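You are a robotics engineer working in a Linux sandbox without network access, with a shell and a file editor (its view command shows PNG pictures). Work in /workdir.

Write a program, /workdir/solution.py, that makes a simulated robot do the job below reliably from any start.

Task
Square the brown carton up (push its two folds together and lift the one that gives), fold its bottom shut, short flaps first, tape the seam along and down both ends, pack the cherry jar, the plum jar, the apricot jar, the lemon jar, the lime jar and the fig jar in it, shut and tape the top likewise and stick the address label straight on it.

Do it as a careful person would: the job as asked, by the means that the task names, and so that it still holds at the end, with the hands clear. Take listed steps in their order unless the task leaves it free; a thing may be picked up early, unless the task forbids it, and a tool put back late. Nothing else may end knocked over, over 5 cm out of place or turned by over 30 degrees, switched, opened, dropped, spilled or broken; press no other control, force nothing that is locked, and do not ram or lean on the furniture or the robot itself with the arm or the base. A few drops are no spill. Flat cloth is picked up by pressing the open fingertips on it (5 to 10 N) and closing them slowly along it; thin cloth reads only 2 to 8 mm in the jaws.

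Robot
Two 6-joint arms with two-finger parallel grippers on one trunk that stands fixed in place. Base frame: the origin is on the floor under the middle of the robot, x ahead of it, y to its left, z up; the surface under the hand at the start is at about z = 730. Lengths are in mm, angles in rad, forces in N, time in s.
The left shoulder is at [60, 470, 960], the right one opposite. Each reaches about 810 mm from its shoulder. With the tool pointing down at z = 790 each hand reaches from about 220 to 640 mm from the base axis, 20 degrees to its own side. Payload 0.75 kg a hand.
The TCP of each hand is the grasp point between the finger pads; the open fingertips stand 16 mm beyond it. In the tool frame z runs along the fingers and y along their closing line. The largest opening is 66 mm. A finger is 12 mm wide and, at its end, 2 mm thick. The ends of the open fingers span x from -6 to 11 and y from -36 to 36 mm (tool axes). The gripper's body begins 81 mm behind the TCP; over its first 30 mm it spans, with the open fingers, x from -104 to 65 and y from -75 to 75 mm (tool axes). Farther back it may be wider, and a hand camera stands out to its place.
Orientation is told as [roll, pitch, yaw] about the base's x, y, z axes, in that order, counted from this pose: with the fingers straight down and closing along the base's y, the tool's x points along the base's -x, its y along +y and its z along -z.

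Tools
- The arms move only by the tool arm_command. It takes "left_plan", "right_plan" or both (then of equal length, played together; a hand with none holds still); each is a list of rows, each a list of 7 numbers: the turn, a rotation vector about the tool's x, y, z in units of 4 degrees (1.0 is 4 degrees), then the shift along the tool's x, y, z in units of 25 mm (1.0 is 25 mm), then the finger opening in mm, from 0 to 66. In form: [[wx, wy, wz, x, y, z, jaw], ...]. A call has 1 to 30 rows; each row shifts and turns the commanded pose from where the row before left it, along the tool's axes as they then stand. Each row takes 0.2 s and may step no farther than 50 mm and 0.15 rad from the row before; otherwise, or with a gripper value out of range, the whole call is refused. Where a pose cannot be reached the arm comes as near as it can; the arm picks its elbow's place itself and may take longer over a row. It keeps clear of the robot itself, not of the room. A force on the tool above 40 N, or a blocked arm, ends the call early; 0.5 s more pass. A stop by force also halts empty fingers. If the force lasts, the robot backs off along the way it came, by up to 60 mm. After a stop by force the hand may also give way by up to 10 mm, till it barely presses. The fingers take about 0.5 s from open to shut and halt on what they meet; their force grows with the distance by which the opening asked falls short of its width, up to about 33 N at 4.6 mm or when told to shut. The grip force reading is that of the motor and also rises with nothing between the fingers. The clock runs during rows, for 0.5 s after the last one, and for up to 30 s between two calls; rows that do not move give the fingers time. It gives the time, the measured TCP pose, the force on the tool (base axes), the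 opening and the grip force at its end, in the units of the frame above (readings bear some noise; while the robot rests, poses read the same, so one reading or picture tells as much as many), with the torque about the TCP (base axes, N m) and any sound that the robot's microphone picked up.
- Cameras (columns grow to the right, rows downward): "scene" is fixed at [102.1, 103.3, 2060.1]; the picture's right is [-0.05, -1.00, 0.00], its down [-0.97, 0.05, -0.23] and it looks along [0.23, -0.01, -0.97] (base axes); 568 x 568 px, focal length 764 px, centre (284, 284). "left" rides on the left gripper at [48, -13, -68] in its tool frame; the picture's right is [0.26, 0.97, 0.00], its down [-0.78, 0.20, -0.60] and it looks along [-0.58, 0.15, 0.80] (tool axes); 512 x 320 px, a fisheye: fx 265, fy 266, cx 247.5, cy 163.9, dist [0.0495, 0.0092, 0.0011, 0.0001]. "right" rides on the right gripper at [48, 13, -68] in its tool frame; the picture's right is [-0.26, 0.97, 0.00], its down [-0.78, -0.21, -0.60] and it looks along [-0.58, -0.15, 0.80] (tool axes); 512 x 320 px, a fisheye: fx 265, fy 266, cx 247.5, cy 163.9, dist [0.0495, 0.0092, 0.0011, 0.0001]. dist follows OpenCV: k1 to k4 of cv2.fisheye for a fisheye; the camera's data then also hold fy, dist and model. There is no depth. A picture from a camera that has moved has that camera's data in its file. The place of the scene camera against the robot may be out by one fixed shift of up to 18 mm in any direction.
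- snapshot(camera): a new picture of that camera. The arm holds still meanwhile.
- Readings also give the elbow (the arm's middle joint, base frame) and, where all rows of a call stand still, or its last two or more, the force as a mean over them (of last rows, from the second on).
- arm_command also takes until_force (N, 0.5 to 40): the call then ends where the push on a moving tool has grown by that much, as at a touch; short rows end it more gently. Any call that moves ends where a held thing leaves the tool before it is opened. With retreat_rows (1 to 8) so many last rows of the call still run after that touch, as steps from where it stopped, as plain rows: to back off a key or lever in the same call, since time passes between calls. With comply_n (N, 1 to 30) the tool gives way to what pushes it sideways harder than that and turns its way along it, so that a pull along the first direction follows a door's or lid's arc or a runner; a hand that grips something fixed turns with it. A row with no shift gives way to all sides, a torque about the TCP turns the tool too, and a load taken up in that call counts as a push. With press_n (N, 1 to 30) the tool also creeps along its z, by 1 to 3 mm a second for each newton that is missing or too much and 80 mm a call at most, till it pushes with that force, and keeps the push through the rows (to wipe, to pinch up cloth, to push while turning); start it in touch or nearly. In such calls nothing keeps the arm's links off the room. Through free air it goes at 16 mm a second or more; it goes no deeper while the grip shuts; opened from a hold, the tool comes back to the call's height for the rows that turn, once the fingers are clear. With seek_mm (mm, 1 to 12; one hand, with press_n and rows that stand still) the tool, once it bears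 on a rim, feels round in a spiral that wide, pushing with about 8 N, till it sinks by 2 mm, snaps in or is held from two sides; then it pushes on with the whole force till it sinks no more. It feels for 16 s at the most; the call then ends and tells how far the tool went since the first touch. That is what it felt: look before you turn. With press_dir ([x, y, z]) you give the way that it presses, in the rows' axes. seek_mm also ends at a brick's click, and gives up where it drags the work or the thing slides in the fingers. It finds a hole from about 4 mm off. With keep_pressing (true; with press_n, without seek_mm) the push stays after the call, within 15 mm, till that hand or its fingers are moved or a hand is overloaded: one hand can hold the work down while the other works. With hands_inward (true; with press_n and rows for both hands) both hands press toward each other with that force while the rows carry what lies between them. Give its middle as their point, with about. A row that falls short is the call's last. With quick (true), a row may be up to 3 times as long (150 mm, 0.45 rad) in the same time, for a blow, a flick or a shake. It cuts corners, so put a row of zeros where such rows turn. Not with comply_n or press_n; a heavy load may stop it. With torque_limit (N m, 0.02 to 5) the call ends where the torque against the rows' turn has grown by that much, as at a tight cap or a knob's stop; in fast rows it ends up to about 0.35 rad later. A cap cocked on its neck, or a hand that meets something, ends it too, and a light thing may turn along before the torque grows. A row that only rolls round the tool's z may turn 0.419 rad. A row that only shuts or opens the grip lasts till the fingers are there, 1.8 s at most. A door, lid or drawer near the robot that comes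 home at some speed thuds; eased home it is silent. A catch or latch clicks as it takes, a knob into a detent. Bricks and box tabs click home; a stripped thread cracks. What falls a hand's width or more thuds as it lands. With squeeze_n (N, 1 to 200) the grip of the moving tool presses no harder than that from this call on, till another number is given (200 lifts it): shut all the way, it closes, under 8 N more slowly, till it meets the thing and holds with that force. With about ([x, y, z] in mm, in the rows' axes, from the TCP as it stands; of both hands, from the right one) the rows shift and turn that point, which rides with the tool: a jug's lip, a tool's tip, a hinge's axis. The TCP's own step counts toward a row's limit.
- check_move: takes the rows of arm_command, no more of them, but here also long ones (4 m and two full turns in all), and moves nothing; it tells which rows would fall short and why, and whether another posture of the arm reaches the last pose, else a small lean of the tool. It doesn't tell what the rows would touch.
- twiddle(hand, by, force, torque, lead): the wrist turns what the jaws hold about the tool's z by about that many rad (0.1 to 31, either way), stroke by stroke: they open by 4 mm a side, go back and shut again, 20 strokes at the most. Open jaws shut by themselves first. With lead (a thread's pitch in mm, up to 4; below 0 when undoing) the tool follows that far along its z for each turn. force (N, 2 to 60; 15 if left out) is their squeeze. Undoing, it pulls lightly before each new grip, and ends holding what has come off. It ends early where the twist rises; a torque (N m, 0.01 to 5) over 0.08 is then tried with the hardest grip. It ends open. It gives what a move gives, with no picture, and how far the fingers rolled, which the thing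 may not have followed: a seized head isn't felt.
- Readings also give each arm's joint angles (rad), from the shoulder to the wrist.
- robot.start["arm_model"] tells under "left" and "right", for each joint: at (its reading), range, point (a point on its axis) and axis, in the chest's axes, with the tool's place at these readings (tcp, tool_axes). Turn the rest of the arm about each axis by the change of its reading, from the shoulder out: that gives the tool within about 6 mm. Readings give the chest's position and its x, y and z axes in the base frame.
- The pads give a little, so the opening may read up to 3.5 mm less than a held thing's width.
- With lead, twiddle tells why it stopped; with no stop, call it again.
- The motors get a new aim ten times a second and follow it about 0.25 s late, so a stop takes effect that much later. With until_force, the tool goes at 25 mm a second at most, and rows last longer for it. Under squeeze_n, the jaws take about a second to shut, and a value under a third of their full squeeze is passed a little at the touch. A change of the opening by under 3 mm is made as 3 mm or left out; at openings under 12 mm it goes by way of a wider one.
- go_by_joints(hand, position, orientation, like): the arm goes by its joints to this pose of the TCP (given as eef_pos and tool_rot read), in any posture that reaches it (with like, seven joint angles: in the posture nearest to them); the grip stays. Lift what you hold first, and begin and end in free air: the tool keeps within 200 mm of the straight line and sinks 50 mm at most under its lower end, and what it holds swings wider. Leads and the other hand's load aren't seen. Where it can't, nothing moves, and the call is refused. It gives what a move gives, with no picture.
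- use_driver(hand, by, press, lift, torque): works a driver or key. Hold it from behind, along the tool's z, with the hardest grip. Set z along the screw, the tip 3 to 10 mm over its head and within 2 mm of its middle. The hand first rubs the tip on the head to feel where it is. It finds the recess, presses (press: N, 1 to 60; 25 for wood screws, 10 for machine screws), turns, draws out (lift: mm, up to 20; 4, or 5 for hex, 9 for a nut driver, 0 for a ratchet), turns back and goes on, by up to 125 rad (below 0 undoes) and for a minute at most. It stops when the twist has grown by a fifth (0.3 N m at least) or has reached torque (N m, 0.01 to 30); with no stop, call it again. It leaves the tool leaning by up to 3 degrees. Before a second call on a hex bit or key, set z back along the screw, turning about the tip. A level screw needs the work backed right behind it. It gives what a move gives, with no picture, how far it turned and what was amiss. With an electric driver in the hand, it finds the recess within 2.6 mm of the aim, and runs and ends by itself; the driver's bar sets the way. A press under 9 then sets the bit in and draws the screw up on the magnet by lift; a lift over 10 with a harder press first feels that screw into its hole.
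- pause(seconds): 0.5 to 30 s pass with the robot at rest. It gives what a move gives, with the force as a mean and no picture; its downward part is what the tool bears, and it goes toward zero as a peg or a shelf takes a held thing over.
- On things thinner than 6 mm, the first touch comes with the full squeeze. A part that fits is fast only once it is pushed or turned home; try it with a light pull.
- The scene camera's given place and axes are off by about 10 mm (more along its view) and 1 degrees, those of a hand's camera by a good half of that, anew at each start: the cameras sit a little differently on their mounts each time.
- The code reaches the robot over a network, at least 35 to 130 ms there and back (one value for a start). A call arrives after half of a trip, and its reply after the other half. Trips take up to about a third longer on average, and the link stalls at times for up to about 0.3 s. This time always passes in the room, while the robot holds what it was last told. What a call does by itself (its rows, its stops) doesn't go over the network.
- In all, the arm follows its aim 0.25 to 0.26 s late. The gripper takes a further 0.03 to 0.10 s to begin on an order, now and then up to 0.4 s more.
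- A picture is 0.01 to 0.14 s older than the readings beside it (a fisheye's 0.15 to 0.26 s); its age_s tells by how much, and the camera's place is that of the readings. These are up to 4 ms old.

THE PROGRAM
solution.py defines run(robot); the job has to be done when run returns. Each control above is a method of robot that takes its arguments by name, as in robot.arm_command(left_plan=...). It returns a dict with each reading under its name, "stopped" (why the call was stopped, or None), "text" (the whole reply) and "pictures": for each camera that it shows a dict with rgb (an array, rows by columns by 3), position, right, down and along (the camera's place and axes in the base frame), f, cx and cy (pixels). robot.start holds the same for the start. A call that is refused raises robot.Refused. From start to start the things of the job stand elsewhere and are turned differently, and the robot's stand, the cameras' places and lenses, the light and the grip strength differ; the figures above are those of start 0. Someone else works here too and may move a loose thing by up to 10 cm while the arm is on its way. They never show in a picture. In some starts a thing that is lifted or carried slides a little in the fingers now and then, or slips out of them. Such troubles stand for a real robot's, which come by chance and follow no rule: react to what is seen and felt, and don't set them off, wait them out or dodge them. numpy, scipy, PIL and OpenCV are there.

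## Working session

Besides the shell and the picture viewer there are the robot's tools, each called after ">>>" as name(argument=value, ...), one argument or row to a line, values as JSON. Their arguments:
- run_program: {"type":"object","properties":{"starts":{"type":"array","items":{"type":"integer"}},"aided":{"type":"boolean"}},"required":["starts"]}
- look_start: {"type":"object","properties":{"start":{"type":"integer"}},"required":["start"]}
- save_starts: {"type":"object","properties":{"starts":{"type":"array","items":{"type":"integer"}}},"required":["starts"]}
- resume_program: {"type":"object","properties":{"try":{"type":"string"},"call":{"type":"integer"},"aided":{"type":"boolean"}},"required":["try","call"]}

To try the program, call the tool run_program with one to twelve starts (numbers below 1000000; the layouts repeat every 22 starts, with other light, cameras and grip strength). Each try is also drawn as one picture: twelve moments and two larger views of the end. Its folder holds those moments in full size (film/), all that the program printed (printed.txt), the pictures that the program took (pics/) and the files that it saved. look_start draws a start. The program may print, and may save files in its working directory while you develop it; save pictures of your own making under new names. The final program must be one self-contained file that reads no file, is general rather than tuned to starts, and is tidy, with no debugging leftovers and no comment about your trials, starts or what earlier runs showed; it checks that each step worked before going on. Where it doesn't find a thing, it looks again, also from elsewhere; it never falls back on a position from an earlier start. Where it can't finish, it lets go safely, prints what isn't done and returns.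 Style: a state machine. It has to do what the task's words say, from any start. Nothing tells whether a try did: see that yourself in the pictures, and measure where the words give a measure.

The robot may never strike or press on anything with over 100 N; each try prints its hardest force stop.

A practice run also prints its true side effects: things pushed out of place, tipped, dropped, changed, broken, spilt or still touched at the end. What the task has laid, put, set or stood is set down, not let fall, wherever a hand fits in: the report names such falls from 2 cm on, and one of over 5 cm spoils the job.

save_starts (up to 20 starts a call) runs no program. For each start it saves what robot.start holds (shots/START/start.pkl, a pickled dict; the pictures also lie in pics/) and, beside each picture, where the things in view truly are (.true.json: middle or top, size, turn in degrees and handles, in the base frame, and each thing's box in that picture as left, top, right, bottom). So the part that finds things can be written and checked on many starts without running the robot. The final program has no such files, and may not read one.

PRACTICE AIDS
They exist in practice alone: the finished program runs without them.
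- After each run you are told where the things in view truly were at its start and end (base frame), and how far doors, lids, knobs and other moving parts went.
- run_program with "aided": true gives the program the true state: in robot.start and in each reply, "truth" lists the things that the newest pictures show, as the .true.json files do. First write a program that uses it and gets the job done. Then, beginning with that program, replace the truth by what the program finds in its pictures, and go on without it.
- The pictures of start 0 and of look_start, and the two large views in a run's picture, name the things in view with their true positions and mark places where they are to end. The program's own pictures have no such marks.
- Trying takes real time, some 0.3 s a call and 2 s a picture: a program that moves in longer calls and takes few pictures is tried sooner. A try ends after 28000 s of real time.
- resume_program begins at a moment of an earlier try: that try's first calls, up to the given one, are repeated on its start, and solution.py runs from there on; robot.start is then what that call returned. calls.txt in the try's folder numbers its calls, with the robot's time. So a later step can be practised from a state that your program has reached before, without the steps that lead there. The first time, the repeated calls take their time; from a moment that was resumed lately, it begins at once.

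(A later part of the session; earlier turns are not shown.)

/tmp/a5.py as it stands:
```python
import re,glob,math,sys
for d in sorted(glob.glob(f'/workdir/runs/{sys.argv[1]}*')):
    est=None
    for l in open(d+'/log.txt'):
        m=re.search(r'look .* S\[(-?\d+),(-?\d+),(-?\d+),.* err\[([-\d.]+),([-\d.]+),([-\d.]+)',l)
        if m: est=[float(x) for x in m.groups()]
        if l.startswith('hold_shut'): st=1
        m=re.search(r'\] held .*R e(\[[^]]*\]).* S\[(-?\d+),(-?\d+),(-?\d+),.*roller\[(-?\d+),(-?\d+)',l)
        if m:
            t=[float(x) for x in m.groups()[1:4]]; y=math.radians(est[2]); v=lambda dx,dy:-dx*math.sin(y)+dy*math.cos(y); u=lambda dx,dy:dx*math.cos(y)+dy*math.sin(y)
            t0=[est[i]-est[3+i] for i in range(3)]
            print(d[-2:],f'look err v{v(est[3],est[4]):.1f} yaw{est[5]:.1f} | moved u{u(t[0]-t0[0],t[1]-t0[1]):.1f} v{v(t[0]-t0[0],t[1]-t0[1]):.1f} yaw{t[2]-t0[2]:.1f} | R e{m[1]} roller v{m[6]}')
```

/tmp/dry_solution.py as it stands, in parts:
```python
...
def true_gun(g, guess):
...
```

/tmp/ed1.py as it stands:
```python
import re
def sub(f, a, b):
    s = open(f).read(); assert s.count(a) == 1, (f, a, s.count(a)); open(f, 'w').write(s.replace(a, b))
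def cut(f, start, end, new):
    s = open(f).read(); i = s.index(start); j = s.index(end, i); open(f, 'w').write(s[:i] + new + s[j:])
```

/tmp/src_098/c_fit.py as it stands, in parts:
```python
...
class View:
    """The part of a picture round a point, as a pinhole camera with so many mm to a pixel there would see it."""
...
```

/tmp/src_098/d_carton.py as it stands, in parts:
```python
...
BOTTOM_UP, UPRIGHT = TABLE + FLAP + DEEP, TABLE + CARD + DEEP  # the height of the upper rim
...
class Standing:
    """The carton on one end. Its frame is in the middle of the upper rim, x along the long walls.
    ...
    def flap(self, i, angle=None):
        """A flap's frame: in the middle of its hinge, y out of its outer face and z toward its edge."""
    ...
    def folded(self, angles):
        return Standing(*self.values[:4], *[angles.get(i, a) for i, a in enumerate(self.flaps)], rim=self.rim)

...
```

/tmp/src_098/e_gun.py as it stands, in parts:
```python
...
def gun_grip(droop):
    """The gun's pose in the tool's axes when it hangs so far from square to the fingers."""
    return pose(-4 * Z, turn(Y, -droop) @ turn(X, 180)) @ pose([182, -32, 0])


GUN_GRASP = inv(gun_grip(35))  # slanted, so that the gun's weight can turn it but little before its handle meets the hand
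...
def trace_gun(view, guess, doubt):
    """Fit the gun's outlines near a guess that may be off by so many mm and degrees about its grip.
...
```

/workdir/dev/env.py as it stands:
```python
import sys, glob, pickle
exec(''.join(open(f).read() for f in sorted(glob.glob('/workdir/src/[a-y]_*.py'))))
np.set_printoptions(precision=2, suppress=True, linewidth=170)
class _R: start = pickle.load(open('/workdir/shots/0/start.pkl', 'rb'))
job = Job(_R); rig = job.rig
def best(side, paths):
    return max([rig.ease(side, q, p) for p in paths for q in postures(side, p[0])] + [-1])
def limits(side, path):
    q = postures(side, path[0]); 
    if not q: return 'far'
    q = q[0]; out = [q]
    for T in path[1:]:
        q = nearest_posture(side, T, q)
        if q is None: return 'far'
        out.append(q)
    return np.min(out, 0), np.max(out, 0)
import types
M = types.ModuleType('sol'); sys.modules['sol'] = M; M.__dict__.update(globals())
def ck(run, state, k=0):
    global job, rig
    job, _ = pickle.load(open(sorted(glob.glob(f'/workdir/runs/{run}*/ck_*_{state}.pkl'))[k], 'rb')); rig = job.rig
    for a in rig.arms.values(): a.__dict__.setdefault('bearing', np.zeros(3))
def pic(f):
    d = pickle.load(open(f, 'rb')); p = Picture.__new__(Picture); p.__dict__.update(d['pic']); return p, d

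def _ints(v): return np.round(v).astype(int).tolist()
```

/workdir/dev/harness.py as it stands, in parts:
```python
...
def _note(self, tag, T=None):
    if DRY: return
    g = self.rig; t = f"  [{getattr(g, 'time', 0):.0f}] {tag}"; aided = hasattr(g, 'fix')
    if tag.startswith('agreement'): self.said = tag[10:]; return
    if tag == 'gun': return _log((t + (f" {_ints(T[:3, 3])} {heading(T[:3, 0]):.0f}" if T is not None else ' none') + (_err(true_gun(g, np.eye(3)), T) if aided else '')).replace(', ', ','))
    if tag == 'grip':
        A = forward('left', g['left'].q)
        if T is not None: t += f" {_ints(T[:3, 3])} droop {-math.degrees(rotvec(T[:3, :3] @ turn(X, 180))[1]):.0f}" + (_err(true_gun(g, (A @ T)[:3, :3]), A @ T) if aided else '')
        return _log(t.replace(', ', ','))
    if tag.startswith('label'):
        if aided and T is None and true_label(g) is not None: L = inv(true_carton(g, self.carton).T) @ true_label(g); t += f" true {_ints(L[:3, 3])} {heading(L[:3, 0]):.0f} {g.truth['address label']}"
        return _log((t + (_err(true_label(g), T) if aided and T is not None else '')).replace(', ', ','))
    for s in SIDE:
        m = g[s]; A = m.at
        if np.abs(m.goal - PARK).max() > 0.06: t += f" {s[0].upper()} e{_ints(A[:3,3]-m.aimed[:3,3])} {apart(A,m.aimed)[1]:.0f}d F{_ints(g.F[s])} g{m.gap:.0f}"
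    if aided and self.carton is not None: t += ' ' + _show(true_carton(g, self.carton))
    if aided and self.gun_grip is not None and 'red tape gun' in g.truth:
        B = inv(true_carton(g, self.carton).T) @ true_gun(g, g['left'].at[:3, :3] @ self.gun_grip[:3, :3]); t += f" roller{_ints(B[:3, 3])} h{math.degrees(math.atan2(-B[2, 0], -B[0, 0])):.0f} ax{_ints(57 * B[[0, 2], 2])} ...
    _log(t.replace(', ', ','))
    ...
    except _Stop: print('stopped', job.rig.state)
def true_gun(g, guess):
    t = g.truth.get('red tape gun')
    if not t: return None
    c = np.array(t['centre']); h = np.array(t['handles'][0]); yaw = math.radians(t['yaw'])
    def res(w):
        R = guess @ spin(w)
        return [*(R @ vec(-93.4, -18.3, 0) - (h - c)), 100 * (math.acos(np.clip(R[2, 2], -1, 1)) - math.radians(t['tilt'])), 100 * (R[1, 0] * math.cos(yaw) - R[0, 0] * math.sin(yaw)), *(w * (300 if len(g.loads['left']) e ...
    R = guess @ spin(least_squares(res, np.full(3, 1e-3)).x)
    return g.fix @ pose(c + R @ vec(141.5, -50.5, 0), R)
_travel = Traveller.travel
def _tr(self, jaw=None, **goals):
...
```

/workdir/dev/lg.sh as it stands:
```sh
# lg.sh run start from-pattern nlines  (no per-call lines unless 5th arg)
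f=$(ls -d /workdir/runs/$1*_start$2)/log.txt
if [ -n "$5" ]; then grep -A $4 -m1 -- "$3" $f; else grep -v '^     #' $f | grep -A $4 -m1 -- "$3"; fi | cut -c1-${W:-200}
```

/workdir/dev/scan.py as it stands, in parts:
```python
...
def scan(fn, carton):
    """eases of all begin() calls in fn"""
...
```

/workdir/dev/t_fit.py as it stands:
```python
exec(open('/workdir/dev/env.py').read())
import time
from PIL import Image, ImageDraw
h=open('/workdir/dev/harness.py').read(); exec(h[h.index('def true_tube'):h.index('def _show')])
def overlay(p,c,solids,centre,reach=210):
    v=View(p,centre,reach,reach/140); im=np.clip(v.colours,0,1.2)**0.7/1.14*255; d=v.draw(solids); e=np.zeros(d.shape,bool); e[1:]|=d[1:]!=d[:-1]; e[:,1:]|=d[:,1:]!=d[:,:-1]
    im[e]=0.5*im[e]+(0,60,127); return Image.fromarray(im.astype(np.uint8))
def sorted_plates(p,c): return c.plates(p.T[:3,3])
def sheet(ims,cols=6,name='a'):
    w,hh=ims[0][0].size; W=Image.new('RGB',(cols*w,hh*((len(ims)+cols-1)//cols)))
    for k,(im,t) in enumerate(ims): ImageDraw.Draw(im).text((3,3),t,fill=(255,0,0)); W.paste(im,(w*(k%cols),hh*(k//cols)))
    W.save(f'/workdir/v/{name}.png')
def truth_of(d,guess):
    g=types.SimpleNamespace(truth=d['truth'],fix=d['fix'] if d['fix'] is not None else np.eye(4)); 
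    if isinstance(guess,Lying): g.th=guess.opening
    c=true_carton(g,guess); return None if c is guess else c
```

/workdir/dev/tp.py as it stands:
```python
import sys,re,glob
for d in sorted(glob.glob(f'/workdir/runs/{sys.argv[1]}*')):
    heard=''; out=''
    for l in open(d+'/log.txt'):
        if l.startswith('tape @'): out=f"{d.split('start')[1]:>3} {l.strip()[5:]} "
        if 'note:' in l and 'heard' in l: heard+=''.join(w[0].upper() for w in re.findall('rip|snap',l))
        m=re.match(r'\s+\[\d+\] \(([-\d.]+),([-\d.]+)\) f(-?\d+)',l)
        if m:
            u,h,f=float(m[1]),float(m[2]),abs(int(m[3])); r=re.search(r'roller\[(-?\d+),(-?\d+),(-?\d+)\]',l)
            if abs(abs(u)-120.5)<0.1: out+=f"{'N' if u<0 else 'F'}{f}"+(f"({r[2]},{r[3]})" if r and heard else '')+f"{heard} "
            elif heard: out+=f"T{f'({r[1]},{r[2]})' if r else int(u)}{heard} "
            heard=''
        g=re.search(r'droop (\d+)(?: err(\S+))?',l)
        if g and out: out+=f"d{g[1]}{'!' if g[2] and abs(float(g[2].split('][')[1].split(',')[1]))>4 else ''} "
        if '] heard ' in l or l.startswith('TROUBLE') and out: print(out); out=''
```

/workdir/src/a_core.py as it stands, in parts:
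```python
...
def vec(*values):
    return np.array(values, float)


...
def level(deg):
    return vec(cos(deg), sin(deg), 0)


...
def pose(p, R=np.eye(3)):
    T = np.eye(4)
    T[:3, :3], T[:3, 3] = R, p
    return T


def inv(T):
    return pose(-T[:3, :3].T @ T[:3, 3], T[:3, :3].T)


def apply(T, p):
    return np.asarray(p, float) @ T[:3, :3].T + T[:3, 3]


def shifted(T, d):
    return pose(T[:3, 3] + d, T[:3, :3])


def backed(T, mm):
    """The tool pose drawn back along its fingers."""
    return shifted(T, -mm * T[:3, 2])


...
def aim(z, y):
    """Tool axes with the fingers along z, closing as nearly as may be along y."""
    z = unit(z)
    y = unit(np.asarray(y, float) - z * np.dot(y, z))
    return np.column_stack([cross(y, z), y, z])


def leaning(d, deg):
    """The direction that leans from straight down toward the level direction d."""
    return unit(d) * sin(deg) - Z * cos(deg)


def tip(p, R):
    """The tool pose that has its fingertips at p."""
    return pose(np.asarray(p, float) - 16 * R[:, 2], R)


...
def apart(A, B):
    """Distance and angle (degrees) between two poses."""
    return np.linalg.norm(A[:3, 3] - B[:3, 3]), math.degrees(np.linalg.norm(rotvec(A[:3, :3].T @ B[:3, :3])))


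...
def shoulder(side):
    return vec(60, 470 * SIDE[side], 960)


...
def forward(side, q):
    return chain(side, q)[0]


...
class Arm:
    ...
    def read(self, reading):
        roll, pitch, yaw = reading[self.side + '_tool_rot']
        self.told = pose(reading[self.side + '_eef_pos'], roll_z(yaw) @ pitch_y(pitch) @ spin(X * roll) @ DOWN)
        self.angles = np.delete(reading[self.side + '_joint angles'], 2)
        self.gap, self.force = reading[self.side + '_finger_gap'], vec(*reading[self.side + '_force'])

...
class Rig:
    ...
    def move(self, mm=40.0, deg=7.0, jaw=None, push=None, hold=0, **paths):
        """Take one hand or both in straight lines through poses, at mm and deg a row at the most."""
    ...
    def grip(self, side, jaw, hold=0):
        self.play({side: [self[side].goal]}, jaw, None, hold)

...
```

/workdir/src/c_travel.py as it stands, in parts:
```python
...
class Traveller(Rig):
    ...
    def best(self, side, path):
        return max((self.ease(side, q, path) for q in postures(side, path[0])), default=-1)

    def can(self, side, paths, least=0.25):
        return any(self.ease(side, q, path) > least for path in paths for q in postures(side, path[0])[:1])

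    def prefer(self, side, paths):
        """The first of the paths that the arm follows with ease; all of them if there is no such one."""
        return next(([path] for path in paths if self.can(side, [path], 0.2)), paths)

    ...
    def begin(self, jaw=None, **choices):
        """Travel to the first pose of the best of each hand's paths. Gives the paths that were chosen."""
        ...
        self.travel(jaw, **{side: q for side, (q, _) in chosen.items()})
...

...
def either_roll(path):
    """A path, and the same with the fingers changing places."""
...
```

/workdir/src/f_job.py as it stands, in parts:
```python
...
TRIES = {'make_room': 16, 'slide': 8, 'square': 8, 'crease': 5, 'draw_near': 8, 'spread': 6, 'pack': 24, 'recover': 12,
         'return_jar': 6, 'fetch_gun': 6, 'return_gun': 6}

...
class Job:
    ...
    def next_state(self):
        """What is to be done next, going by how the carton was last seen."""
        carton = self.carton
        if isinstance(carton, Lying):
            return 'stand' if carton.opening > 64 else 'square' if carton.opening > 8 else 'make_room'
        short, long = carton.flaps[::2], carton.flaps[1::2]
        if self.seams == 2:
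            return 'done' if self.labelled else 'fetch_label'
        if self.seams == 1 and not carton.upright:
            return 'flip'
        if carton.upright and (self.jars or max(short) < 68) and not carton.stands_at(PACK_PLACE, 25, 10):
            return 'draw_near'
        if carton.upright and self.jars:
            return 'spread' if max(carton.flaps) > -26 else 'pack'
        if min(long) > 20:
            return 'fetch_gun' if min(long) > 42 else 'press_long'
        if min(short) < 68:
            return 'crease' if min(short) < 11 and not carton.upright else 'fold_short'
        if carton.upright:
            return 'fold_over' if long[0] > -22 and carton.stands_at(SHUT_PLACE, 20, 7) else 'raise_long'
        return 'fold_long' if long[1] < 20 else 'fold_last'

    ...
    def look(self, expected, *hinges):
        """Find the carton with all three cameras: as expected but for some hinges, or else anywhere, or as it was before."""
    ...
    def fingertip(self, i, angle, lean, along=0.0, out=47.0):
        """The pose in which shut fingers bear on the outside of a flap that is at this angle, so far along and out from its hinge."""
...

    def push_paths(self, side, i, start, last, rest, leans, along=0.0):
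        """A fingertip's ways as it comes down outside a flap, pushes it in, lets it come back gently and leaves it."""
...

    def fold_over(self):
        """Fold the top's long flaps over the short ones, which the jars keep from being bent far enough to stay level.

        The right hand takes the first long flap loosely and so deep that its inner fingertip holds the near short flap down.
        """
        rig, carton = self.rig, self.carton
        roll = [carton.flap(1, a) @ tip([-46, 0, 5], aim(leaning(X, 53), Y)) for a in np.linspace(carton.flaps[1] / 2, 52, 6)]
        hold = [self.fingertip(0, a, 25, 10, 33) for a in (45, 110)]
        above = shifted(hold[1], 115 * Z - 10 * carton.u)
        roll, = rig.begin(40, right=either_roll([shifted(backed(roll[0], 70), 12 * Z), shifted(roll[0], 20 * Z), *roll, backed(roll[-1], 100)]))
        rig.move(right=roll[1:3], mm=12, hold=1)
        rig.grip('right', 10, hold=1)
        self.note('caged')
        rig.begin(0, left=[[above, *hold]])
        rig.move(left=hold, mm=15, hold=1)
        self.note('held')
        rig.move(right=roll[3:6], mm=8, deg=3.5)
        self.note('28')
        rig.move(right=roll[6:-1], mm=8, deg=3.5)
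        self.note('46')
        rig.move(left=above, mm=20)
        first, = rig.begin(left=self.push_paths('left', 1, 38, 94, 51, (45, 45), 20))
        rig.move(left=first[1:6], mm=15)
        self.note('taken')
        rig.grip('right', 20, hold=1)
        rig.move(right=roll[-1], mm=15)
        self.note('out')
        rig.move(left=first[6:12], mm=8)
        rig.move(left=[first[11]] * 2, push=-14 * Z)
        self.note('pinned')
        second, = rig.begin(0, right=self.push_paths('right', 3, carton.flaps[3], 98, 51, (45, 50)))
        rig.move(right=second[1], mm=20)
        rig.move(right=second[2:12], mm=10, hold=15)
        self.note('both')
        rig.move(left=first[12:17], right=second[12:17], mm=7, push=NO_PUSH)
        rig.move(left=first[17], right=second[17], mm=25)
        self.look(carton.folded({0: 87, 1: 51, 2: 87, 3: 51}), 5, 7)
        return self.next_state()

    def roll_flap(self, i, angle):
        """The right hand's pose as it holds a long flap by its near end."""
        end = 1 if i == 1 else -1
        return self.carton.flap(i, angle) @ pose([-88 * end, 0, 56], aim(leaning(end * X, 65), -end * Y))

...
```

```bash
cd /workdir; cat > /tmp/e4.py <<'EOF'
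exec(open('/tmp/ed1.py').read())
J='src/f_job.py'
cut(J,"    def fold_over(self):","    def roll_flap(",'''    def fold_over(self):
        """Fold the top's first long flap over the short ones, which the jars keep from being bent far enough to stay level.

        The right hand takes it loosely and so deep that its inner fingertip holds the near short flap down.
        """
        rig, carton = self.rig, self.carton
        stages = [*((a, 0) for a in np.linspace(carton.flaps[1] / 2, 48, 6)), (41, 4)]
        roll = [carton.flap(1, a) @ tip([-46, out, 5], aim(leaning(X, 53), Y)) for a, out in stages]
        hold = [self.fingertip(0, a, 25, 10, 33) for a in (45, 110)]
        above = shifted(hold[1], 115 * Z - 10 * carton.u)
        roll, = rig.begin(40, right=either_roll([shifted(backed(roll[0], 70), 12 * Z), shifted(roll[0], 20 * Z), *roll, backed(roll[-1], 100)]))
        rig.move(right=roll[1:3], mm=12, hold=1)
        rig.grip('right', 10, hold=1)
        self.note('caged')
        rig.begin(0, left=[[above, *hold]])
        rig.move(left=hold, mm=15, hold=1)
        self.note('held')
        rig.move(right=roll[3:-2], mm=8, deg=3.5)
        self.note('48')
        rig.move(left=above, mm=20)
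        push, = rig.begin(left=self.push_paths('left', 1, 34, 94, 51, (45, 45), 20))
        rig.move(left=push[1:6], mm=15)
        self.note('taken')
        rig.move(right=roll[-2], jaw=18, mm=4, hold=1)
        self.note('loose')
        rig.move(right=roll[-1], mm=15)
        self.note('out')
        rig.move(left=push[6:12], mm=8, hold=10)
        self.note('down')
        rig.move(left=push[12:17], mm=7)
        rig.move(left=push[17], mm=25)
        self.look(carton.folded({0: 87, 1: 50, 2: 87}), 5)
        return self.next_state()

''')
sub(J,"        if min(long) > 20:\n","        if min(long) > 20 or carton.upright and long[0] > 25:\n")
sub('src/c_travel.py',"if self.can(side, [path], 0.2)), paths)","if self.can(side, [path], 0.16)), paths)")
EOF
python3 /tmp/e4.py; cat > /tmp/s1.py <<'EOF'
exec(open('/workdir/dev/scan.py').read())
job.packed={}; job.label=pose([620,-110,805])
def row(fn,flaps,rim,xs,ys,yaws):
    for yaw in yaws:
        for y in ys:
            print(f' yaw{yaw} y{y}:', ' | '.join(scan(fn,Standing(x,y,yaw,0,*flaps,rim=rim)) for x in xs))
print('press_long top'); row(job.press_long,(87,50,87,-42),UPRIGHT,(350,367,385),(5,28,50),(32,38,45))
print('fold_over'); row(job.fold_over,(76,-5,78,-40),UPRIGHT,(350,367,385),(18,36,54),(31,37,43))
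EOF
timeout 500 python3 /tmp/s1.py
```

```text
press_long top
 yaw32 y5: l0.35 r0.35 | l0.35 r0.35 | l0.17 r0.35
 yaw32 y28: l0.35 r0.35 | l0.35 r0.35 | l0.35 r0.34
 yaw32 y50: l0.35 r0.35 | l0.35 r0.34 | l0.35 r0.28
 yaw38 y5: l0.17 r0.35 | l0.16 r0.35 | l0.17 r0.31
 yaw38 y28: l0.35 r0.35 | l0.35 r0.31 | l0.35 r0.25
 yaw38 y50: l0.35 r0.31 | l0.35 r0.25 | l0.35 r0.18
 yaw45 y5: l0.35 r0.32 | l0.34 r0.24 | l0.28 r0.35
 yaw45 y28: l0.35 r0.26 | l0.29 r0.35 | l0.23 r0.35
 yaw45 y50: l0.31 r0.35 | l0.24 r0.35 | l0.18 r0.32
fold_over
 yaw31 y18: r0.19f l0.10 l0.35 | r0.30f l-1.00 l0.35 | r0.35f l-1.00 l0.35
 yaw31 y36: r0.19f l0.31 l0.33 | r0.30f l0.07 l0.35 | r0.35f l-1.00 l0.19
 yaw31 y54: r0.19f l0.35 l0.31 | r0.30f l0.28 l0.19 | r0.35f l-0.06 l0.24
 yaw37 y18: r0.21f l0.34 l0.35 | r0.31f l0.16 l0.35 | r0.35f l-1.00 l0.35
 yaw37 y36: r0.21f l0.35 l0.30 | r0.31f l0.33 l0.33 | r0.35f l0.10 l0.35
 yaw37 y54: r0.21f l0.35 l0.25 | r0.31f l0.35 l0.28 | r0.35f l0.29 l0.33
 yaw43 y18: r0.25f l0.35 l0.21 | r0.34f l0.35 l0.35 | r0.35f l0.20 l0.35
 yaw43 y36: r0.25f l0.35 l0.17 | r0.34f l0.35 l0.35 | r0.35f l0.34 l0.35
 yaw43 y54: r0.25f l0.35 l0.29 | r0.34f l0.35 l0.30 | r0.35f l0.35 l0.32
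```

```bash
cd /workdir; cat > /tmp/s3.py <<'EOF'
exec(open('/workdir/dev/scan.py').read())
for pl in ((367,18,31),(385,36,31),(367,36,31),(385,18,37),(360,27,35)):
    c=job.carton=Standing(*pl,0,76,-5,78,-40,rim=UPRIGHT)
    for lean in (25,18):
        hold=[job.fingertip(0,a,lean,10,33) for a in (45,110)]; above=shifted(hold[1],115*Z-10*c.u)
        print(pl,lean,[f"{rig.best('left',[T]):.2f}" for T in (above,*hold)],[f"{np.linalg.norm(T[:3,3]-200*T[:3,2]-shoulder('left')):.0f}" for T in (above,*hold)])
EOF
timeout 500 python3 /tmp/s3.py; for s in 33 26 35 28 30 32 37 24; do W=175 sh dev/lg.sh 098 $s "^raise_long" 3 | grep look; done
```

```text
(367, 18, 31) 25 ['-1.00', '0.12', '0.16'] ['613', '600', '593']
(367, 18, 31) 18 ['-1.00', '0.23', '0.23'] ['609', '594', '586']
(385, 36, 31) 25 ['-1.00', '0.02', '0.14'] ['616', '604', '596']
(385, 36, 31) 18 ['-1.00', '0.20', '0.21'] ['611', '596', '588']
(367, 36, 31) 25 ['0.07', '0.25', '0.24'] ['602', '589', '582']
(367, 36, 31) 18 ['0.18', '0.31', '0.30'] ['598', '583', '575']
(385, 18, 37) 25 ['-1.00', '0.18', '0.18'] ['612', '598', '591']
(385, 18, 37) 18 ['-1.00', '0.24', '0.23'] ['609', '593', '586']
(360, 27, 35) 25 ['0.26', '0.32', '0.30'] ['593', '578', '571']
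(360, 27, 35) 18 ['0.30', '0.35', '0.34'] ['590', '574', '566']
  [1236] look 771-777 [0.95] S[359,28,35,0,76,-6,79,-43] err[0.2,0.3,0.0,0.0,-0.7,-0.4,-0.2,-1.3]
  [1036] look 623-629 [0.95] S[364,30,36,0,74,-8,83,-40] err[-0.7,-0.1,0.3,-0.2,-1.1,-2.0,3.4,0.9]
  [1046] look 660-666 [0.94] S[363,29,35,0,78,-7,78,-40] err[-0.9,-0.7,0.8,-0.3,-0.9,0.1,0.0,0.4]
  [1338] look 850-856 [0.94] S[361,32,35,0,78,-7,83,-40] err[-0.5,1.5,0.5,-0.8,-0.9,0.5,3.8,-1.2]
  [1062] look 656-662 [0.94] S[360,28,35,0,78,-7,78,-44] err[-0.1,0.3,0.3,-0.4,-0.9,-0.9,0.0,-1.1]
  [1200] look 754-760 [0.93] S[364,34,38,0,73,-8,80,-41] err[-0.6,1.3,-0.2,-0.5,-0.8,-0.5,0.0,-1.5]
  [1020] look 629-635 [0.93] S[365,31,37,0,73,-7,80,-42] err[-1.2,-0.3,0.8,-0.2,-1.4,-0.5,0.4,-1.2]
  [986] look 607-613 [0.93] S[363,30,37,-1,76,-8,80,-34] err[-1.6,1.8,1.5,-1.5,0.0,0.1,0.0,-2.9]
```

```bash
cd /workdir; grep -h "label" runs/098*/log.txt | grep -v "^     #" | cut -c1-150 | head -50; timeout 100 python3 dev/tp.py 098 | cut -c1-220; timeout 100 python3 /tmp/a5.py 098
```

```text
fetch_label @766
  [1237] label 2 err[1.1,1.3,0.0][0.0,0.0,0.3]
lay_label @786
TROUBLE lay_label the left hand has no way to work at [434.  27. 922.] [2182, 891, 832]
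lay_label @799
TROUBLE lay_label a move was cut short: stopped in row 10 (right hand): the force on the tool passed its limit at 40 N (the readings are from after th
lay_label @809
TROUBLE lay_label a move was cut short: stopped in row 10 (right hand): the force on the tool passed its limit at 40 N (the readings are from after th
lay_label @820
TROUBLE lay_label a move was cut short: stopped in row 10 (right hand): the force on the tool passed its limit at 40 N (the readings are from after th
fetch_label @754
  [1264] label 2 err[0.4,1.6,0.0][0.0,0.0,0.5]
lay_label @769
check_label @795
  [1332] label left [5.2,1.3] true [-6,-32,0] -1 {'name': 'address label','centre': [379.0,-10.0,845.0],'size': [76.0,114.0,0.0],'yaw': -51.0,'tilt': 
  [1332] label right [9.9,0.8] true [-6,-32,0] -1 {'name': 'address label','centre': [379.0,-10.0,845.0],'size': [76.0,114.0,0.0],'yaw': -51.0,'tilt':
  [1332] label true [-6,-32,0] -1 {'name': 'address label','centre': [379.0,-10.0,845.0],'size': [76.0,114.0,0.0],'yaw': -51.0,'tilt': 0,'foot_top_z':
fetch_label @1051
  [1662] label 2 err[-0.4,1.4,0.0][0.0,0.0,0.1]
lay_label @1070
check_label @1098
  [1723] label left [7.2,1.8] true [2,-37,0] -1 {'name': 'address label','centre': [387.0,7.0,845.0],'size': [76.0,114.0,0.0],'yaw': -49.0,'tilt': 0,'
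  [1723] label right [4.8,1.2] true [2,-37,0] -1 {'name': 'address label','centre': [387.0,7.0,845.0],'size': [76.0,114.0,0.0],'yaw': -49.0,'tilt': 0,
  [1723] label true [2,-37,0] -1 {'name': 'address label','centre': [387.0,7.0,845.0],'size': [76.0,114.0,0.0],'yaw': -49.0,'tilt': 0,'foot_top_z': [8
fetch_label @835
  [1359] label 2 err[0.8,1.2,0.0][0.0,0.0,-0.4]
lay_label @855
check_label @883
  [1421] label left [6.0,1.6] true [-1,-39,0] -2 {'name': 'address label','centre': [389.0,-3.0,845.0],'size': [76.0,114.0,0.0],'yaw': -54.0,'tilt': 0
  [1421] label right [5.3,1.4] true [-1,-39,0] -2 {'name': 'address label','centre': [389.0,-3.0,845.0],'size': [76.0,114.0,0.0],'yaw': -54.0,'tilt': 
  [1421] label true [-1,-39,0] -2 {'name': 'address label','centre': [389.0,-3.0,845.0],'size': [76.0,114.0,0.0],'yaw': -54.0,'tilt': 0,'foot_top_z': 
fetch_label @886
  [1427] label 2 err[0.7,0.5,0.0][0.0,0.0,-0.0]
lay_label @906
check_label @933
  [1489] label left [1.7,1.7] true [1,-33,0] -2 {'name': 'address label','centre': [384.0,1.0,845.0],'size': [76.0,114.0,0.0],'yaw': -51.0,'tilt': 0,'
  [1489] label right [3.2,1.4] true [1,-33,0] -2 {'name': 'address label','centre': [384.0,1.0,845.0],'size': [76.0,114.0,0.0],'yaw': -51.0,'tilt': 0,
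  [1489] label true [1,-33,0] -2 {'name': 'address label','centre': [384.0,1.0,845.0],'size': [76.0,114.0,0.0],'yaw': -51.0,'tilt': 0,'foot_top_z': [8
fetch_label @802
  [1282] label 2 err[1.3,1.7,0.0][0.0,0.0,0.2]
lay_label @820
check_label @848
  [1343] label left [4.9,0.3] true [-2,-34,0] -1 {'name': 'address label','centre': [380.0,-19.0,845.0],'size': [76.0,114.0,0.0],'yaw': -49.0,'tilt': 
  [1343] label right [3.8,1.0] true [-2,-34,0] -1 {'name': 'address label','centre': [380.0,-19.0,845.0],'size': [76.0,114.0,0.0],'yaw': -49.0,'tilt':
  [1343] label true [-2,-34,0] -1 {'name': 'address label','centre': [380.0,-19.0,845.0],'size': [76.0,114.0,0.0],'yaw': -49.0,'tilt': 0,'foot_top_z':
fetch_label @842
  [1395] label 2 err[-0.1,0.0,0.0][0.0,0.0,-0.0]
lay_label @858
check_label @884
  [1462] label left [5.1,0.7] true [-1,-28,1] -1 {'name': 'address label','centre': [385.0,1.0,846.0],'size': [76.0,114.0,0.0],'yaw': -52.0,'tilt': 0,
 24 @275 d50 N6(-1,-49)R N9(-3,-23)R N9(-5,-2)R d50 T(-99,2)R T(-79,2)R T(-13,2)RR T(50,2)RR T(110,2)RR d51 F6(-1,-10)R F9(0,-34)R F9(0,-53)R F9(1,-54)S 
 24 @705 d44 N6(8,-48)R N9(7,-29)R N9(5,-10)R d44 T(-97,5)R T(-78,6)R T(-12,6)RR T(53,8)RR T(110,4)RR d45 F6(5,-10)R F9(0,-31)R F9(-1,-50)R F9(1,-55)S 
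 26 @241 d53 N6(-12,-47)R N9(-10,-26)R N9(-11,-8)R d53 T(-98,-10)R T(-81,-9)R T(-14,-10)RR T(53,-5)RR T(114,-1)RR d53 F6 F9(-2,-13)R F12(0,-32)R F12(0,-55)R F12(4,-53)S 
 26 @694 d55 N6(4,-53)R N9(0,-31)R N9(0,-10)R d55 T(-98,3)R T(-77,4)R T(-15,4)RR T(49,4)RR T(105,4)RR d55 F6(2,-16)R F9(0,-38)R F9(0,-58)R F9(1,-56)SRS 
 27 @377 d53 N6(-2,-49)R N9(0,-24)R N9(0,-5)R d54 T(-97,3)R T(-78,3)R T(-12,1)RR T(51,3)RR T(106,1)RR d54 F6(2,-7)R F9(-1,-23)R F9(-2,-46)R F9(0,-49)S 
 28 @332 d53 N6 N9(1,-45)R N12(0,-24)R N12(1,-5)R d52 T(-96,4)R T(-79,4)R T(-9,3)RR T(54,5)RR d53 F6 F9(2,-10)SR F12(3,-31)R F12(3,-53)R F12(8,-53)S 
 28 @515 d53 N6(6,-49)R N9(4,-23)R N9(5,-3)R d53 T(-95,4)R T(-74,4)R T(-7,3)RR T(56,5)RR T(113,5)R d53 F6 F9(6,-11)R F12(5,-29)R F12(6,-53)R F12(10,-53)S 
 28 @993 d52 N6 N9(4,-50)R N12(4,-32)R N12(3,-14)R d51 T(-95,8)R T(-76,9)R T(-9,10)RR T(51,13)RR T(109,15)R d51 F6(8,-13)R F9(5,-38)R F9(6,-59)RSR F9(8,-56)S 
 30 @331 d41 N6(-1,-53)R N9(-5,-33)R N9(-5,-14)R d44 T(-92,-4)R T(-72,-4)R T(-31,-3)RR T(52,-2)RRR T(115,-3)RR d45 F6(-2,-13)R F9(-5,-31)R F9(-6,-55)R F9(-5,-54)S 
 30 @778 d35 N6(0,-52)R N9(-1,-33)R N9(-2,-14)R d38 T(-96,4)R T(-77,5)R T(-13,3)RR T(48,6)RR T(99,1)RR d38 F6(-2,-11)R F9(-1,-34)R F9(-4,-58)R F9(-4,-56)SRS 
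 32 @296 d43 N6 N9 N12(4,-53)R N15 N18 N21 N15 N18 N21 T(-96,-9)SR T(-76,-8)R T(-30,-9)RR T(46,-10)RRR T(101,-8)RR F6(-2,-16)R F9(1,-35)R F9(2,-58)R F9(4,-56)S 
 32 @417 d40 N6(1,-54)R N9(0,-34)R N9(-2,-14)R d42 T(-90,0)R T(-69,3)R T(-12,1)RRR T(55,3)RR T(117,6)R d41 F6(-1,-6)R F9(-1,-24)R F9(-2,-46)R F9(0,-52)S 
 32 @828 d39 N6(1,-56)R N9(-1,-36)R N9(-2,-18)R d41 T(-96,2)R T(-73,2)R T(-8,1)RR T(54,5)RR T(118,5)R d41 F6(0,-3)R F9(5,-33)R F9(3,-58)R F9(6,-56)SRS 
 33 @289 d38 N6(11,-52)R N9(8,-32)R N9(9,-12)R d42 T(-1,20)S d39 F6(7,-4)R F9(5,-24)R F9(5,-49)R F9 F12(4,-43)S 
 33 @413 d40 N6(-2,-52)R N9(-5,-31)R N9(-6,-14)R d42 T(-93,-4)R T(-71,-3)R T(-35,-5)RR T(57,-1)RRR T(115,0)R d41 F6(-8,-6)R F9(-9,-27)R F9(-7,-48)R F9(-8,-51)S 
 35 @319 d41 N6(8,-51)R N9(5,-30)R N9(5,-11)R d43 T(-97,5)R T(-77,5)R T(-12,3)RR T(55,3)RR T(113,2)R d42 F6(-1,-11)R F9(-1,-26)R F9(1,-49)R F9(3,-52)S 
 35 @741 d38 N6(8,-53)R N9(5,-36)R N9(6,-17)R d41 T(-76,8)R T(-9,8)RR T(51,6)RR T(108,9)R d41 F6(3,-9)R F9(2,-30)R F9(3,-53)R F9(3,-57)SRS 
 36 @384 d51 N6 N9 N12(-2,-55)R N15(-2,-34)R N15(1,-15)R d50 T(-99,2)R T(-78,-2)R T(-13,1)RR T(50,1)R T(102,-4)RR d50 F6 F9(1,-22)R F12(-1,-41)R F12 F15 F18 F12(0,-56)S 
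 37 @292 d52 N6(0,-51)R N9(-3,-26)R N9(-1,-7)R d52 T(-96,-2)R T(-74,-2)R T(-11,-3)RR T(53,-2)RR T(113,0)R d52 F6(-4,-9)R F9(-5,-28)R F9(-5,-51)R F9(-6,-54)S 
 37 @696 d52 N6(4,-49)R N9(5,-33)R N9(4,-16)R d52 T(-96,6)R T(-14,5)RR T(51,8)RR d52 F6(4,-17)SR F9(3,-35)R F9(3,-55)R F9(3,-56)SRS 
 37 @783 d51 N6(3,-51)R N9(1,-33)R N9(2,-13)R d52 T(-95,5)R T(-74,6)R T(-10,6)RR T(49,8)RR T(104,6)RR d51 F6(1,-11)R F9(0,-25)R F9(0,-47)R F9(1,-55)S 
 38 @299 d40 N6(0,-51)R N9(-6,-28)R N9(-4,-8)R d43 T(-97,2)R T(-75,3)R T(-10,1)RR T(56,3)RR T(117,4)R d43 F6(-2,-5)R F9(-1,-26)R F9(-2,-51)R F9(-1,-51)S 
24 look err v0.7 yaw0.8 | moved u0.8 v2.4 yaw0.8 | R e[4,0,-4] roller v-9
24 look err v0.3 yaw0.2 | moved u0.1 v-1.1 yaw-0.8 | R e[2,-2,-6] roller v7
26 look err v1.4 yaw0.5 | moved u0.6 v12.4 yaw0.5 | R e[4,-3,-6] roller v-3
26 look err v1.5 yaw0.2 | moved u0.2 v-0.6 yaw0.2 | R e[2,-3,-7] roller v-3
27 look err v0.2 yaw0.2 | moved u0.3 v3.2 yaw0.2 | R e[0,-2,-2] roller v-1
28 look err v-0.2 yaw0.4 | moved u1.4 v3.4 yaw1.4 | R e[3,0,-4] roller v8
28 look err v-0.1 yaw0.3 | moved u0.2 v-0.9 yaw0.3 | R e[2,-2,-4] roller v7
28 look err v-0.6 yaw0.6 | moved u0.1 v-0.6 yaw-0.4 | R e[-5,0,-6] roller v8
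30 look err v0.0 yaw0.2 | moved u-0.4 v2.2 yaw1.2 | R e[4,0,-3] roller v-4
30 look err v1.2 yaw-0.5 | moved u0.4 v0.6 yaw0.5 | R e[2,-3,-5] roller v6
32 look err v0.4 yaw-0.0 | moved u-4.5 v-6.5 yaw1.0 | R e[1,0,-3] roller v10
32 look err v0.3 yaw-0.1 | moved u0.7 v-0.5 yaw-0.1 | R e[1,0,-2] roller v4
32 look err v0.6 yaw-0.6 | moved u0.4 v-0.9 yaw0.4 | R e[-2,2,-5] roller v0
33 look err v-0.1 yaw-0.3 | moved u-4.0 v-9.5 yaw0.7 | R e[0,1,-2] roller v26
33 look err v-0.3 yaw0.3 | moved u-0.8 v3.9 yaw1.3 | R e[1,1,-2] roller v0
35 look err v-0.0 yaw-0.1 | moved u1.7 v1.2 yaw0.9 | R e[1,-1,-4] roller v-14
35 look err v1.2 yaw-0.0 | moved u0.3 v-0.9 yaw0.0 | R e[-3,1,-6] roller v7
36 look err v0.0 yaw0.6 | moved u1.5 v2.1 yaw0.6 | R e[3,-1,-3] roller v8
37 look err v-0.3 yaw0.2 | moved u-0.1 v3.3 yaw0.2 | R e[2,-1,-2] roller v2
37 look err v0.0 yaw-0.0 | moved u0.3 v-0.6 yaw0.0 | R e[-3,1,-4] roller v6
37 look err v0.3 yaw0.1 | moved u0.7 v-0.3 yaw0.1 | R e[0,-2,-4] roller v10
38 look err v-0.9 yaw0.6 | moved u0.8 v3.0 yaw-0.4 | R e[1,-2,-2] roller v-1
```

```bash
cd /workdir; cat > /tmp/t10.py <<'EOF'
exec(open('/workdir/dev/t_fit.py').read())
exec(h[h.index('def true_gun'):h.index('_travel = ')])
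ints=lambda v:np.round(v,1).tolist()
import time
last={}
def held2(picture, hand, last):
    view = View(picture, apply(hand @ last, [-175, 32, 16]), 75, 0.4)
    seeds=[last]+[shifted(gun_grip(droop), off * X) for droop in (35, 42, 49, 56) for off in (0, 9)]
    fits = [trace_gun(view, hand @ grip, vec(6, 2, 5, 1, 8, 3)) for grip in seeds]
    gun, share = max(fits, key=lambda fit: fit[1] - 0.008 * apart(fit[0], hand @ last)[1])
    return inv(hand) @ gun, share
rows={}
for f in sorted(glob.glob('/workdir/runs/098*/p_*_left.pkl'),key=lambda f:(f.split('/')[3],int(f.split('_')[2]))):
    p,d=pic(f); run=f.split('/')[3]
    if d['state'] not in('fetch_gun','aim_gun','tape') or not d['truth'] or 'red tape gun' not in d['truth']: continue
    if d['truth']['red tape gun']['centre'][2]<800: last[run]=gun_grip(42); continue
    g=types.SimpleNamespace(truth=d['truth'],fix=d['fix'],loads={'left':[1]}); A=forward('left',d['q']['left']); T=true_gun(g,A[:3,:3]@inv(GUN_GRASP)[:3,:3])
    G,sh=held2(p,A,last.get(run,gun_grip(42)))
    if sh>0.68: last[run]=G
    E=inv(T)@A@G
    rows.setdefault(run,[]).append(f"{d['state'][0]}{sh:.2f}{_ints(E[:3,3])}".replace(' ',''))
for k,v in rows.items(): print(k[9:],' '.join(v))
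EOF
time timeout 550 python3 /tmp/t10.py
```

```text
24 f0.91[-1,5,-1] a0.92[0,-2,-5] t0.92[2,0,-1] t0.90[1,-3,-4] t0.92[2,2,-4] f0.82[-2,3,-12] a0.92[2,-2,-9] t0.96[1,-2,-10] t0.97[2,-2,-7] t0.96[1,1,-6]
26 f0.95[3,4,-3] a0.91[0,0,-3] t0.93[0,1,-4] t0.95[0,-1,-3] t0.91[0,0,-2] f0.91[3,3,1] a0.91[-1,-3,-3] t0.92[0,1,-2] t0.96[0,-1,-3] t0.95[2,3,-2]
27 f0.91[-1,3,-2] a0.90[0,1,-5] t0.93[1,1,-5] t0.93[1,0,-7] t0.96[2,2,-4]
28 f0.92[5,1,-8] a0.93[1,-4,-4] t0.94[1,0,-3] t0.91[2,-4,-5] t0.93[2,0,-5] f0.93[5,0,-8] a0.86[1,-5,-5] a0.86[1,-5,-6] f0.92[5,1,-10] a0.93[1,-1,-5] t0.91[1,0,-5] t0.95[2,-2,-5] t0.91[3,0,-6] f0.92[6,1,-9] a0.90[1,-4,-6] a0.87[1,-4,-7] f0.92[5,0,-8] a0.87[1,-2,-5] t0.87[1,2,-4] t0.92[1,-1,-6] t0.88[2,1,-5]
30 f0.90[2,3,-3] a0.93[0,0,-2] t0.96[1,0,-2] t0.97[-1,0,-4] t0.97[1,2,0] f0.92[2,2,-2] a0.86[-2,2,8] a0.86[-2,2,10] f0.87[2,3,0] a0.93[0,1,-1] t0.95[0,2,0] t0.97[0,-2,-3] t0.94[1,0,-1]
32 f0.85[3,1,-2] a0.95[1,0,0] t0.99[0,-1,0] t0.97[0,-1,0] t0.91[0,-3,-2] f0.84[2,0,-3] a0.94[0,-1,0] t0.93[-1,-2,-2] t0.95[1,-1,-2] t0.92[1,0,-2] f0.81[3,0,-1] a0.96[0,1,0] t0.99[-1,0,-1] t0.99[1,-2,-1] t0.95[0,-2,-1]
33 f0.92[3,1,-3] a0.95[1,3,-1] t0.94[2,1,-2] t0.97[2,0,-3] t0.99[1,4,-3] f0.57[2,0,10] a0.57[-7,2,5] a0.64[1,2,-3] f0.83[1,0,-2] a0.92[1,1,-2] t0.91[1,2,-3] t0.97[0,0,-3] t0.97[1,2,-3]
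35 f0.87[-6,0,-9] a0.92[0,2,-6] t0.96[1,3,-8] t0.98[0,1,-8] t0.91[3,4,-1] f0.92[-6,2,-1] a0.92[0,3,-6] t0.97[1,4,-7] t0.98[0,0,-5] t0.94[3,1,-2]
36 f0.91[-3,2,-3] a0.93[-1,3,-5] t0.90[-1,1,0] t0.94[-1,1,-1] t0.90[1,1,1]
37 f0.97[1,4,-5] a0.90[0,1,-2] t0.94[0,1,-2] t0.95[0,1,-4] t0.96[1,2,-3] f0.97[1,3,-4] a0.90[0,0,-3] t0.94[0,0,-3] t0.94[0,0,-4] t0.94[1,1,-4] f0.94[1,4,-5] a0.94[1,1,-4] t0.94[0,-1,-3] t0.94[0,0,-4] t0.91[1,1,-2]
38 f0.87[-3,3,-3] a0.92[0,3,-6] t0.93[0,2,-6] t0.97[1,1,-8] t0.94[2,3,-2]
real	0m56.166s
user	0m54.778s
sys	0m0.971s
```

```bash
cd /workdir; W=200 sh dev/lg.sh 098 33 "^fetch_gun" 400 all | awk '/^fetch_gun/{n++} n==2' | head -24; echo; for s in 24 26 28 30 32 33 35 37; do echo $s $(grep -h "\] gun \|pinched 2[0-9]\|\] down L" runs/098_start$s/log.txt | grep -v " R e" | sed 's/ S\[.*//; s/ err.*//; s/\[[0-9]*\] //' | tr -s ' ' | tr '\n' ';') | cut -c1-700; done
```

```text
fetch_gun @347
     #349 l n20 lag[-265,-131,136] 145d dq[30.2,-31.3,-0.2,11.7,64.5,162.5] F[-2,0,2] g55.9
     #350 l n1 lag[5,-4,-1] 1d dq[0.9,0.7,-0.7,-2.9,-0.3,3.1] F[-6,0,-1] g55.9
  [567] gun [688,463,758] 8 err[1.3,-0.5,-1.0][-0.0,0.0,-0.1]
     #353 l n3 lag[44,6,66] 1d dq[-0.8,-1.5,-14.3,19.5,15.2,-20.7] F[1,0,3] g55.9
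     #354 l n1 lag[0,-5,-12] 1d dq[0.9,1.8,-0.1,-3.9,-0.3,4.4] F[5,0,-4] g55.9
     #355 l n1 lag[2,-5,6] 1d dq[1.3,-0.7,-0.2,-4.6,1.0,5.1] F[1,-1,3] g55.9
     #356 l n1 lag[0,-1,-11] 1d dq[0.3,1.5,0.1,-4.6,-0.5,5.2] F[-5,1,1] g55.9
     #357 l n21 lag[-18,0,60] 7d dq[0.6,-12.0,-1.0,-64.6,-23.9,65.7] F[-13,1,30] g56.3
     #358 l n3 lag[-10,-3,-24] 3d dq[0.7,2.9,-0.3,5.6,-0.2,-4.4] F[-5,2,19] g21.6
  [577] pinched 21.6 L e[21,-2,22] 5d F[-5,2,19] g22 S[324,29,38,2,81,50,89,53] t[0.0,-0.0,917.08]
     #359 l n29 lag[12,-5,-189] 2d dq[0.6,29.1,5.0,45.4,-38.7,-43.2] F[0,0,-9] g21.6
  [584] grip
aim_gun @361
     #362 l n30 lag[227,503,-165] 109d dq[-72.4,-14.9,49.2,16.6,-36.8,-163.7] F[-2,9,-9] g21.6
     #363 l n5 lag[143,56,9] 25d dq[-16.9,-3.7,2.5,6.0,-1.2,-38.1] F[1,11,-8] g21.6
     #364 l n1 lag[-2,-3,-1] 1d dq[0.7,1.0,-1.2,-1.2,1.0,1.8] F[0,1,-7] g21.6
     #365 l n1 lag[14,1,33] 4d dq[-1.9,-1.3,-3.1,1.6,-0.4,-1.9] F[-1,-12,-1] g21.6
     #366 l n1 lag[11,1,26] 4d dq[-1.6,-1.5,-1.7,1.6,-1.1,-0.0] F[0,-11,0] g21.6
  [597] grip
  [597] grip
TROUBLE aim_gun the tape gun does not show in the hand [1945]
  [597] at L e[2,1,-1] 1d F[1,-12,-2] g22 S[321,28,37,0,81,49,87,53] t[-0.01,0.0,916.79] roller[-147,-5,35] h95 ax[-1,6]
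recover @370

24 gun [560,461,757] 6; pinched 22.0 L e[2,-3,0] 1d F[-2,-1,5] g22; down L e[2,-6,-1] 1d F[-4,0,4] g22; gun [566,467,758] 10; pinched 22.0 L e[6,-3,1] 1d F[-3,2,5] g22; down L e[4,-5,1] 2d F[-6,0,8] g22;
26 gun [598,473,755] 5; pinched 22.3 L e[5,-8,2] 2d F[-3,0,3] g22; down L e[1,-10,0] 2d F[-5,0,4] g22; gun [610,484,757] 11; pinched 21.8 L e[4,0,1] 0d F[-4,0,4] g22; down L e[7,-2,5] 1d F[-7,-1,11] g22;
28 gun [568,468,757] 8; pinched 22.1 L e[4,-3,0] 1d F[-3,0,5] g22; down L e[2,-7,1] 2d F[-3,0,3] g22; gun [574,458,756] 7; pinched 22.2 L e[1,-3,-4] 1d F[-5,0,4] g22; down L e[7,-9,2] 3d F[-3,0,2] g22; gun [573,449,756] 5; pinched 21.9 L e[4,-7,1] 2d F[-5,0,5] g22; down L e[10,-9,4] 2d F[-3,0,2] g22; gun [583,455,757] 7; pinched 21.9 L e[0,1,0] 1d F[-2,1,2] g22; down L e[2,3,0] 1d F[-4,0,2] g22; gun [570,471,756] 8; pinched 22.2 L e[5,2,0] 1d F[-2,-1,1] g22; down L e[3,4,-2] 1d F[-3,0,2] g22;
30 gun [588,452,756] 5; pinched 22.0 L e[6,-9,2] 2d F[-4,0,2] g22; down L e[4,-12,1] 2d F[-4,0,4] g22; gun [595,445,756] 7; pinched 22.0 L e[0,-2,1] 0d F[-4,1,2] g22; down L e[2,-4,2] 0d F[-4,1,4] g22; gun [606,462,756] 8; pinched 21.8 L e[1,0,0] 0d F[-3,1,3] g22; down L e[2,-4,-1] 0d F[-4,-1,2] g22;
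32 gun [569,463,756] 7; pinched 22.5 L e[8,-11,1] 2d F[-2,0,4] g22; down L e[3,-16,0] 4d F[-4,0,3] g22; gun [576,438,756] 5; pinched 22.3 L e[2,-9,-4] 3d F[-5,2,4] g22; down L e[9,-11,3] 3d F[-3,2,2] g22; gun [582,445,756] 6; pinched 22.0 L e[2,-1,0] 0d F[-4,1,2] g22; down L e[-4,-1,-3] 1d F[-3,0,9] g22;
33 gun [686,464,758] 6; pinched 22.1 L e[4,-1,3] 1d F[-4,0,2] g22; down L e[3,-7,4] 2d F[-3,0,1] g22; gun [688,463,758] 8; pinched 21.6 L e[21,-2,22] 5d F[-5,2,19] g22; down L e[11,-8,20] 4d F[-10,1,21] g22; gun [704,462,758] 8; pinched 22.1 L e[5,-3,3] 1d F[-6,0,3] g22; down L e[2,-5,2] 2d F[-6,-1,3] g22;
35 gun [546,446,758] -4; pinched 22.5 L e[1,-10,-3] 3d F[-7,1,10] g22; down L e[11,-10,3] 3d F[-3,0,3] g22; gun [561,424,758] -6; pinched 22.0 L e[2,-3,0] 1d F[-2,1,4] g22; down L e[1,1,1] 0d F[-4,1,3] g22;
37 gun [614,457,757] 2; pinched 22.1 L e[6,-6,1] 2d F[-2,0,2] g22; down L e[11,-8,4] 3d F[-4,0,4] g22; gun [626,468,756] 7; pinched 21.8 L e[2,3,1] 1d F[-4,1,5] g22; down L e[3,5,2] 1d F[-3,0,3] g22; gun [621,486,757] 10; pinched 21.8 L e[2,1,0] 1d F[-4,1,4] g22; down L e[7,4,4] 1d F[-2,0,1] g22;
```

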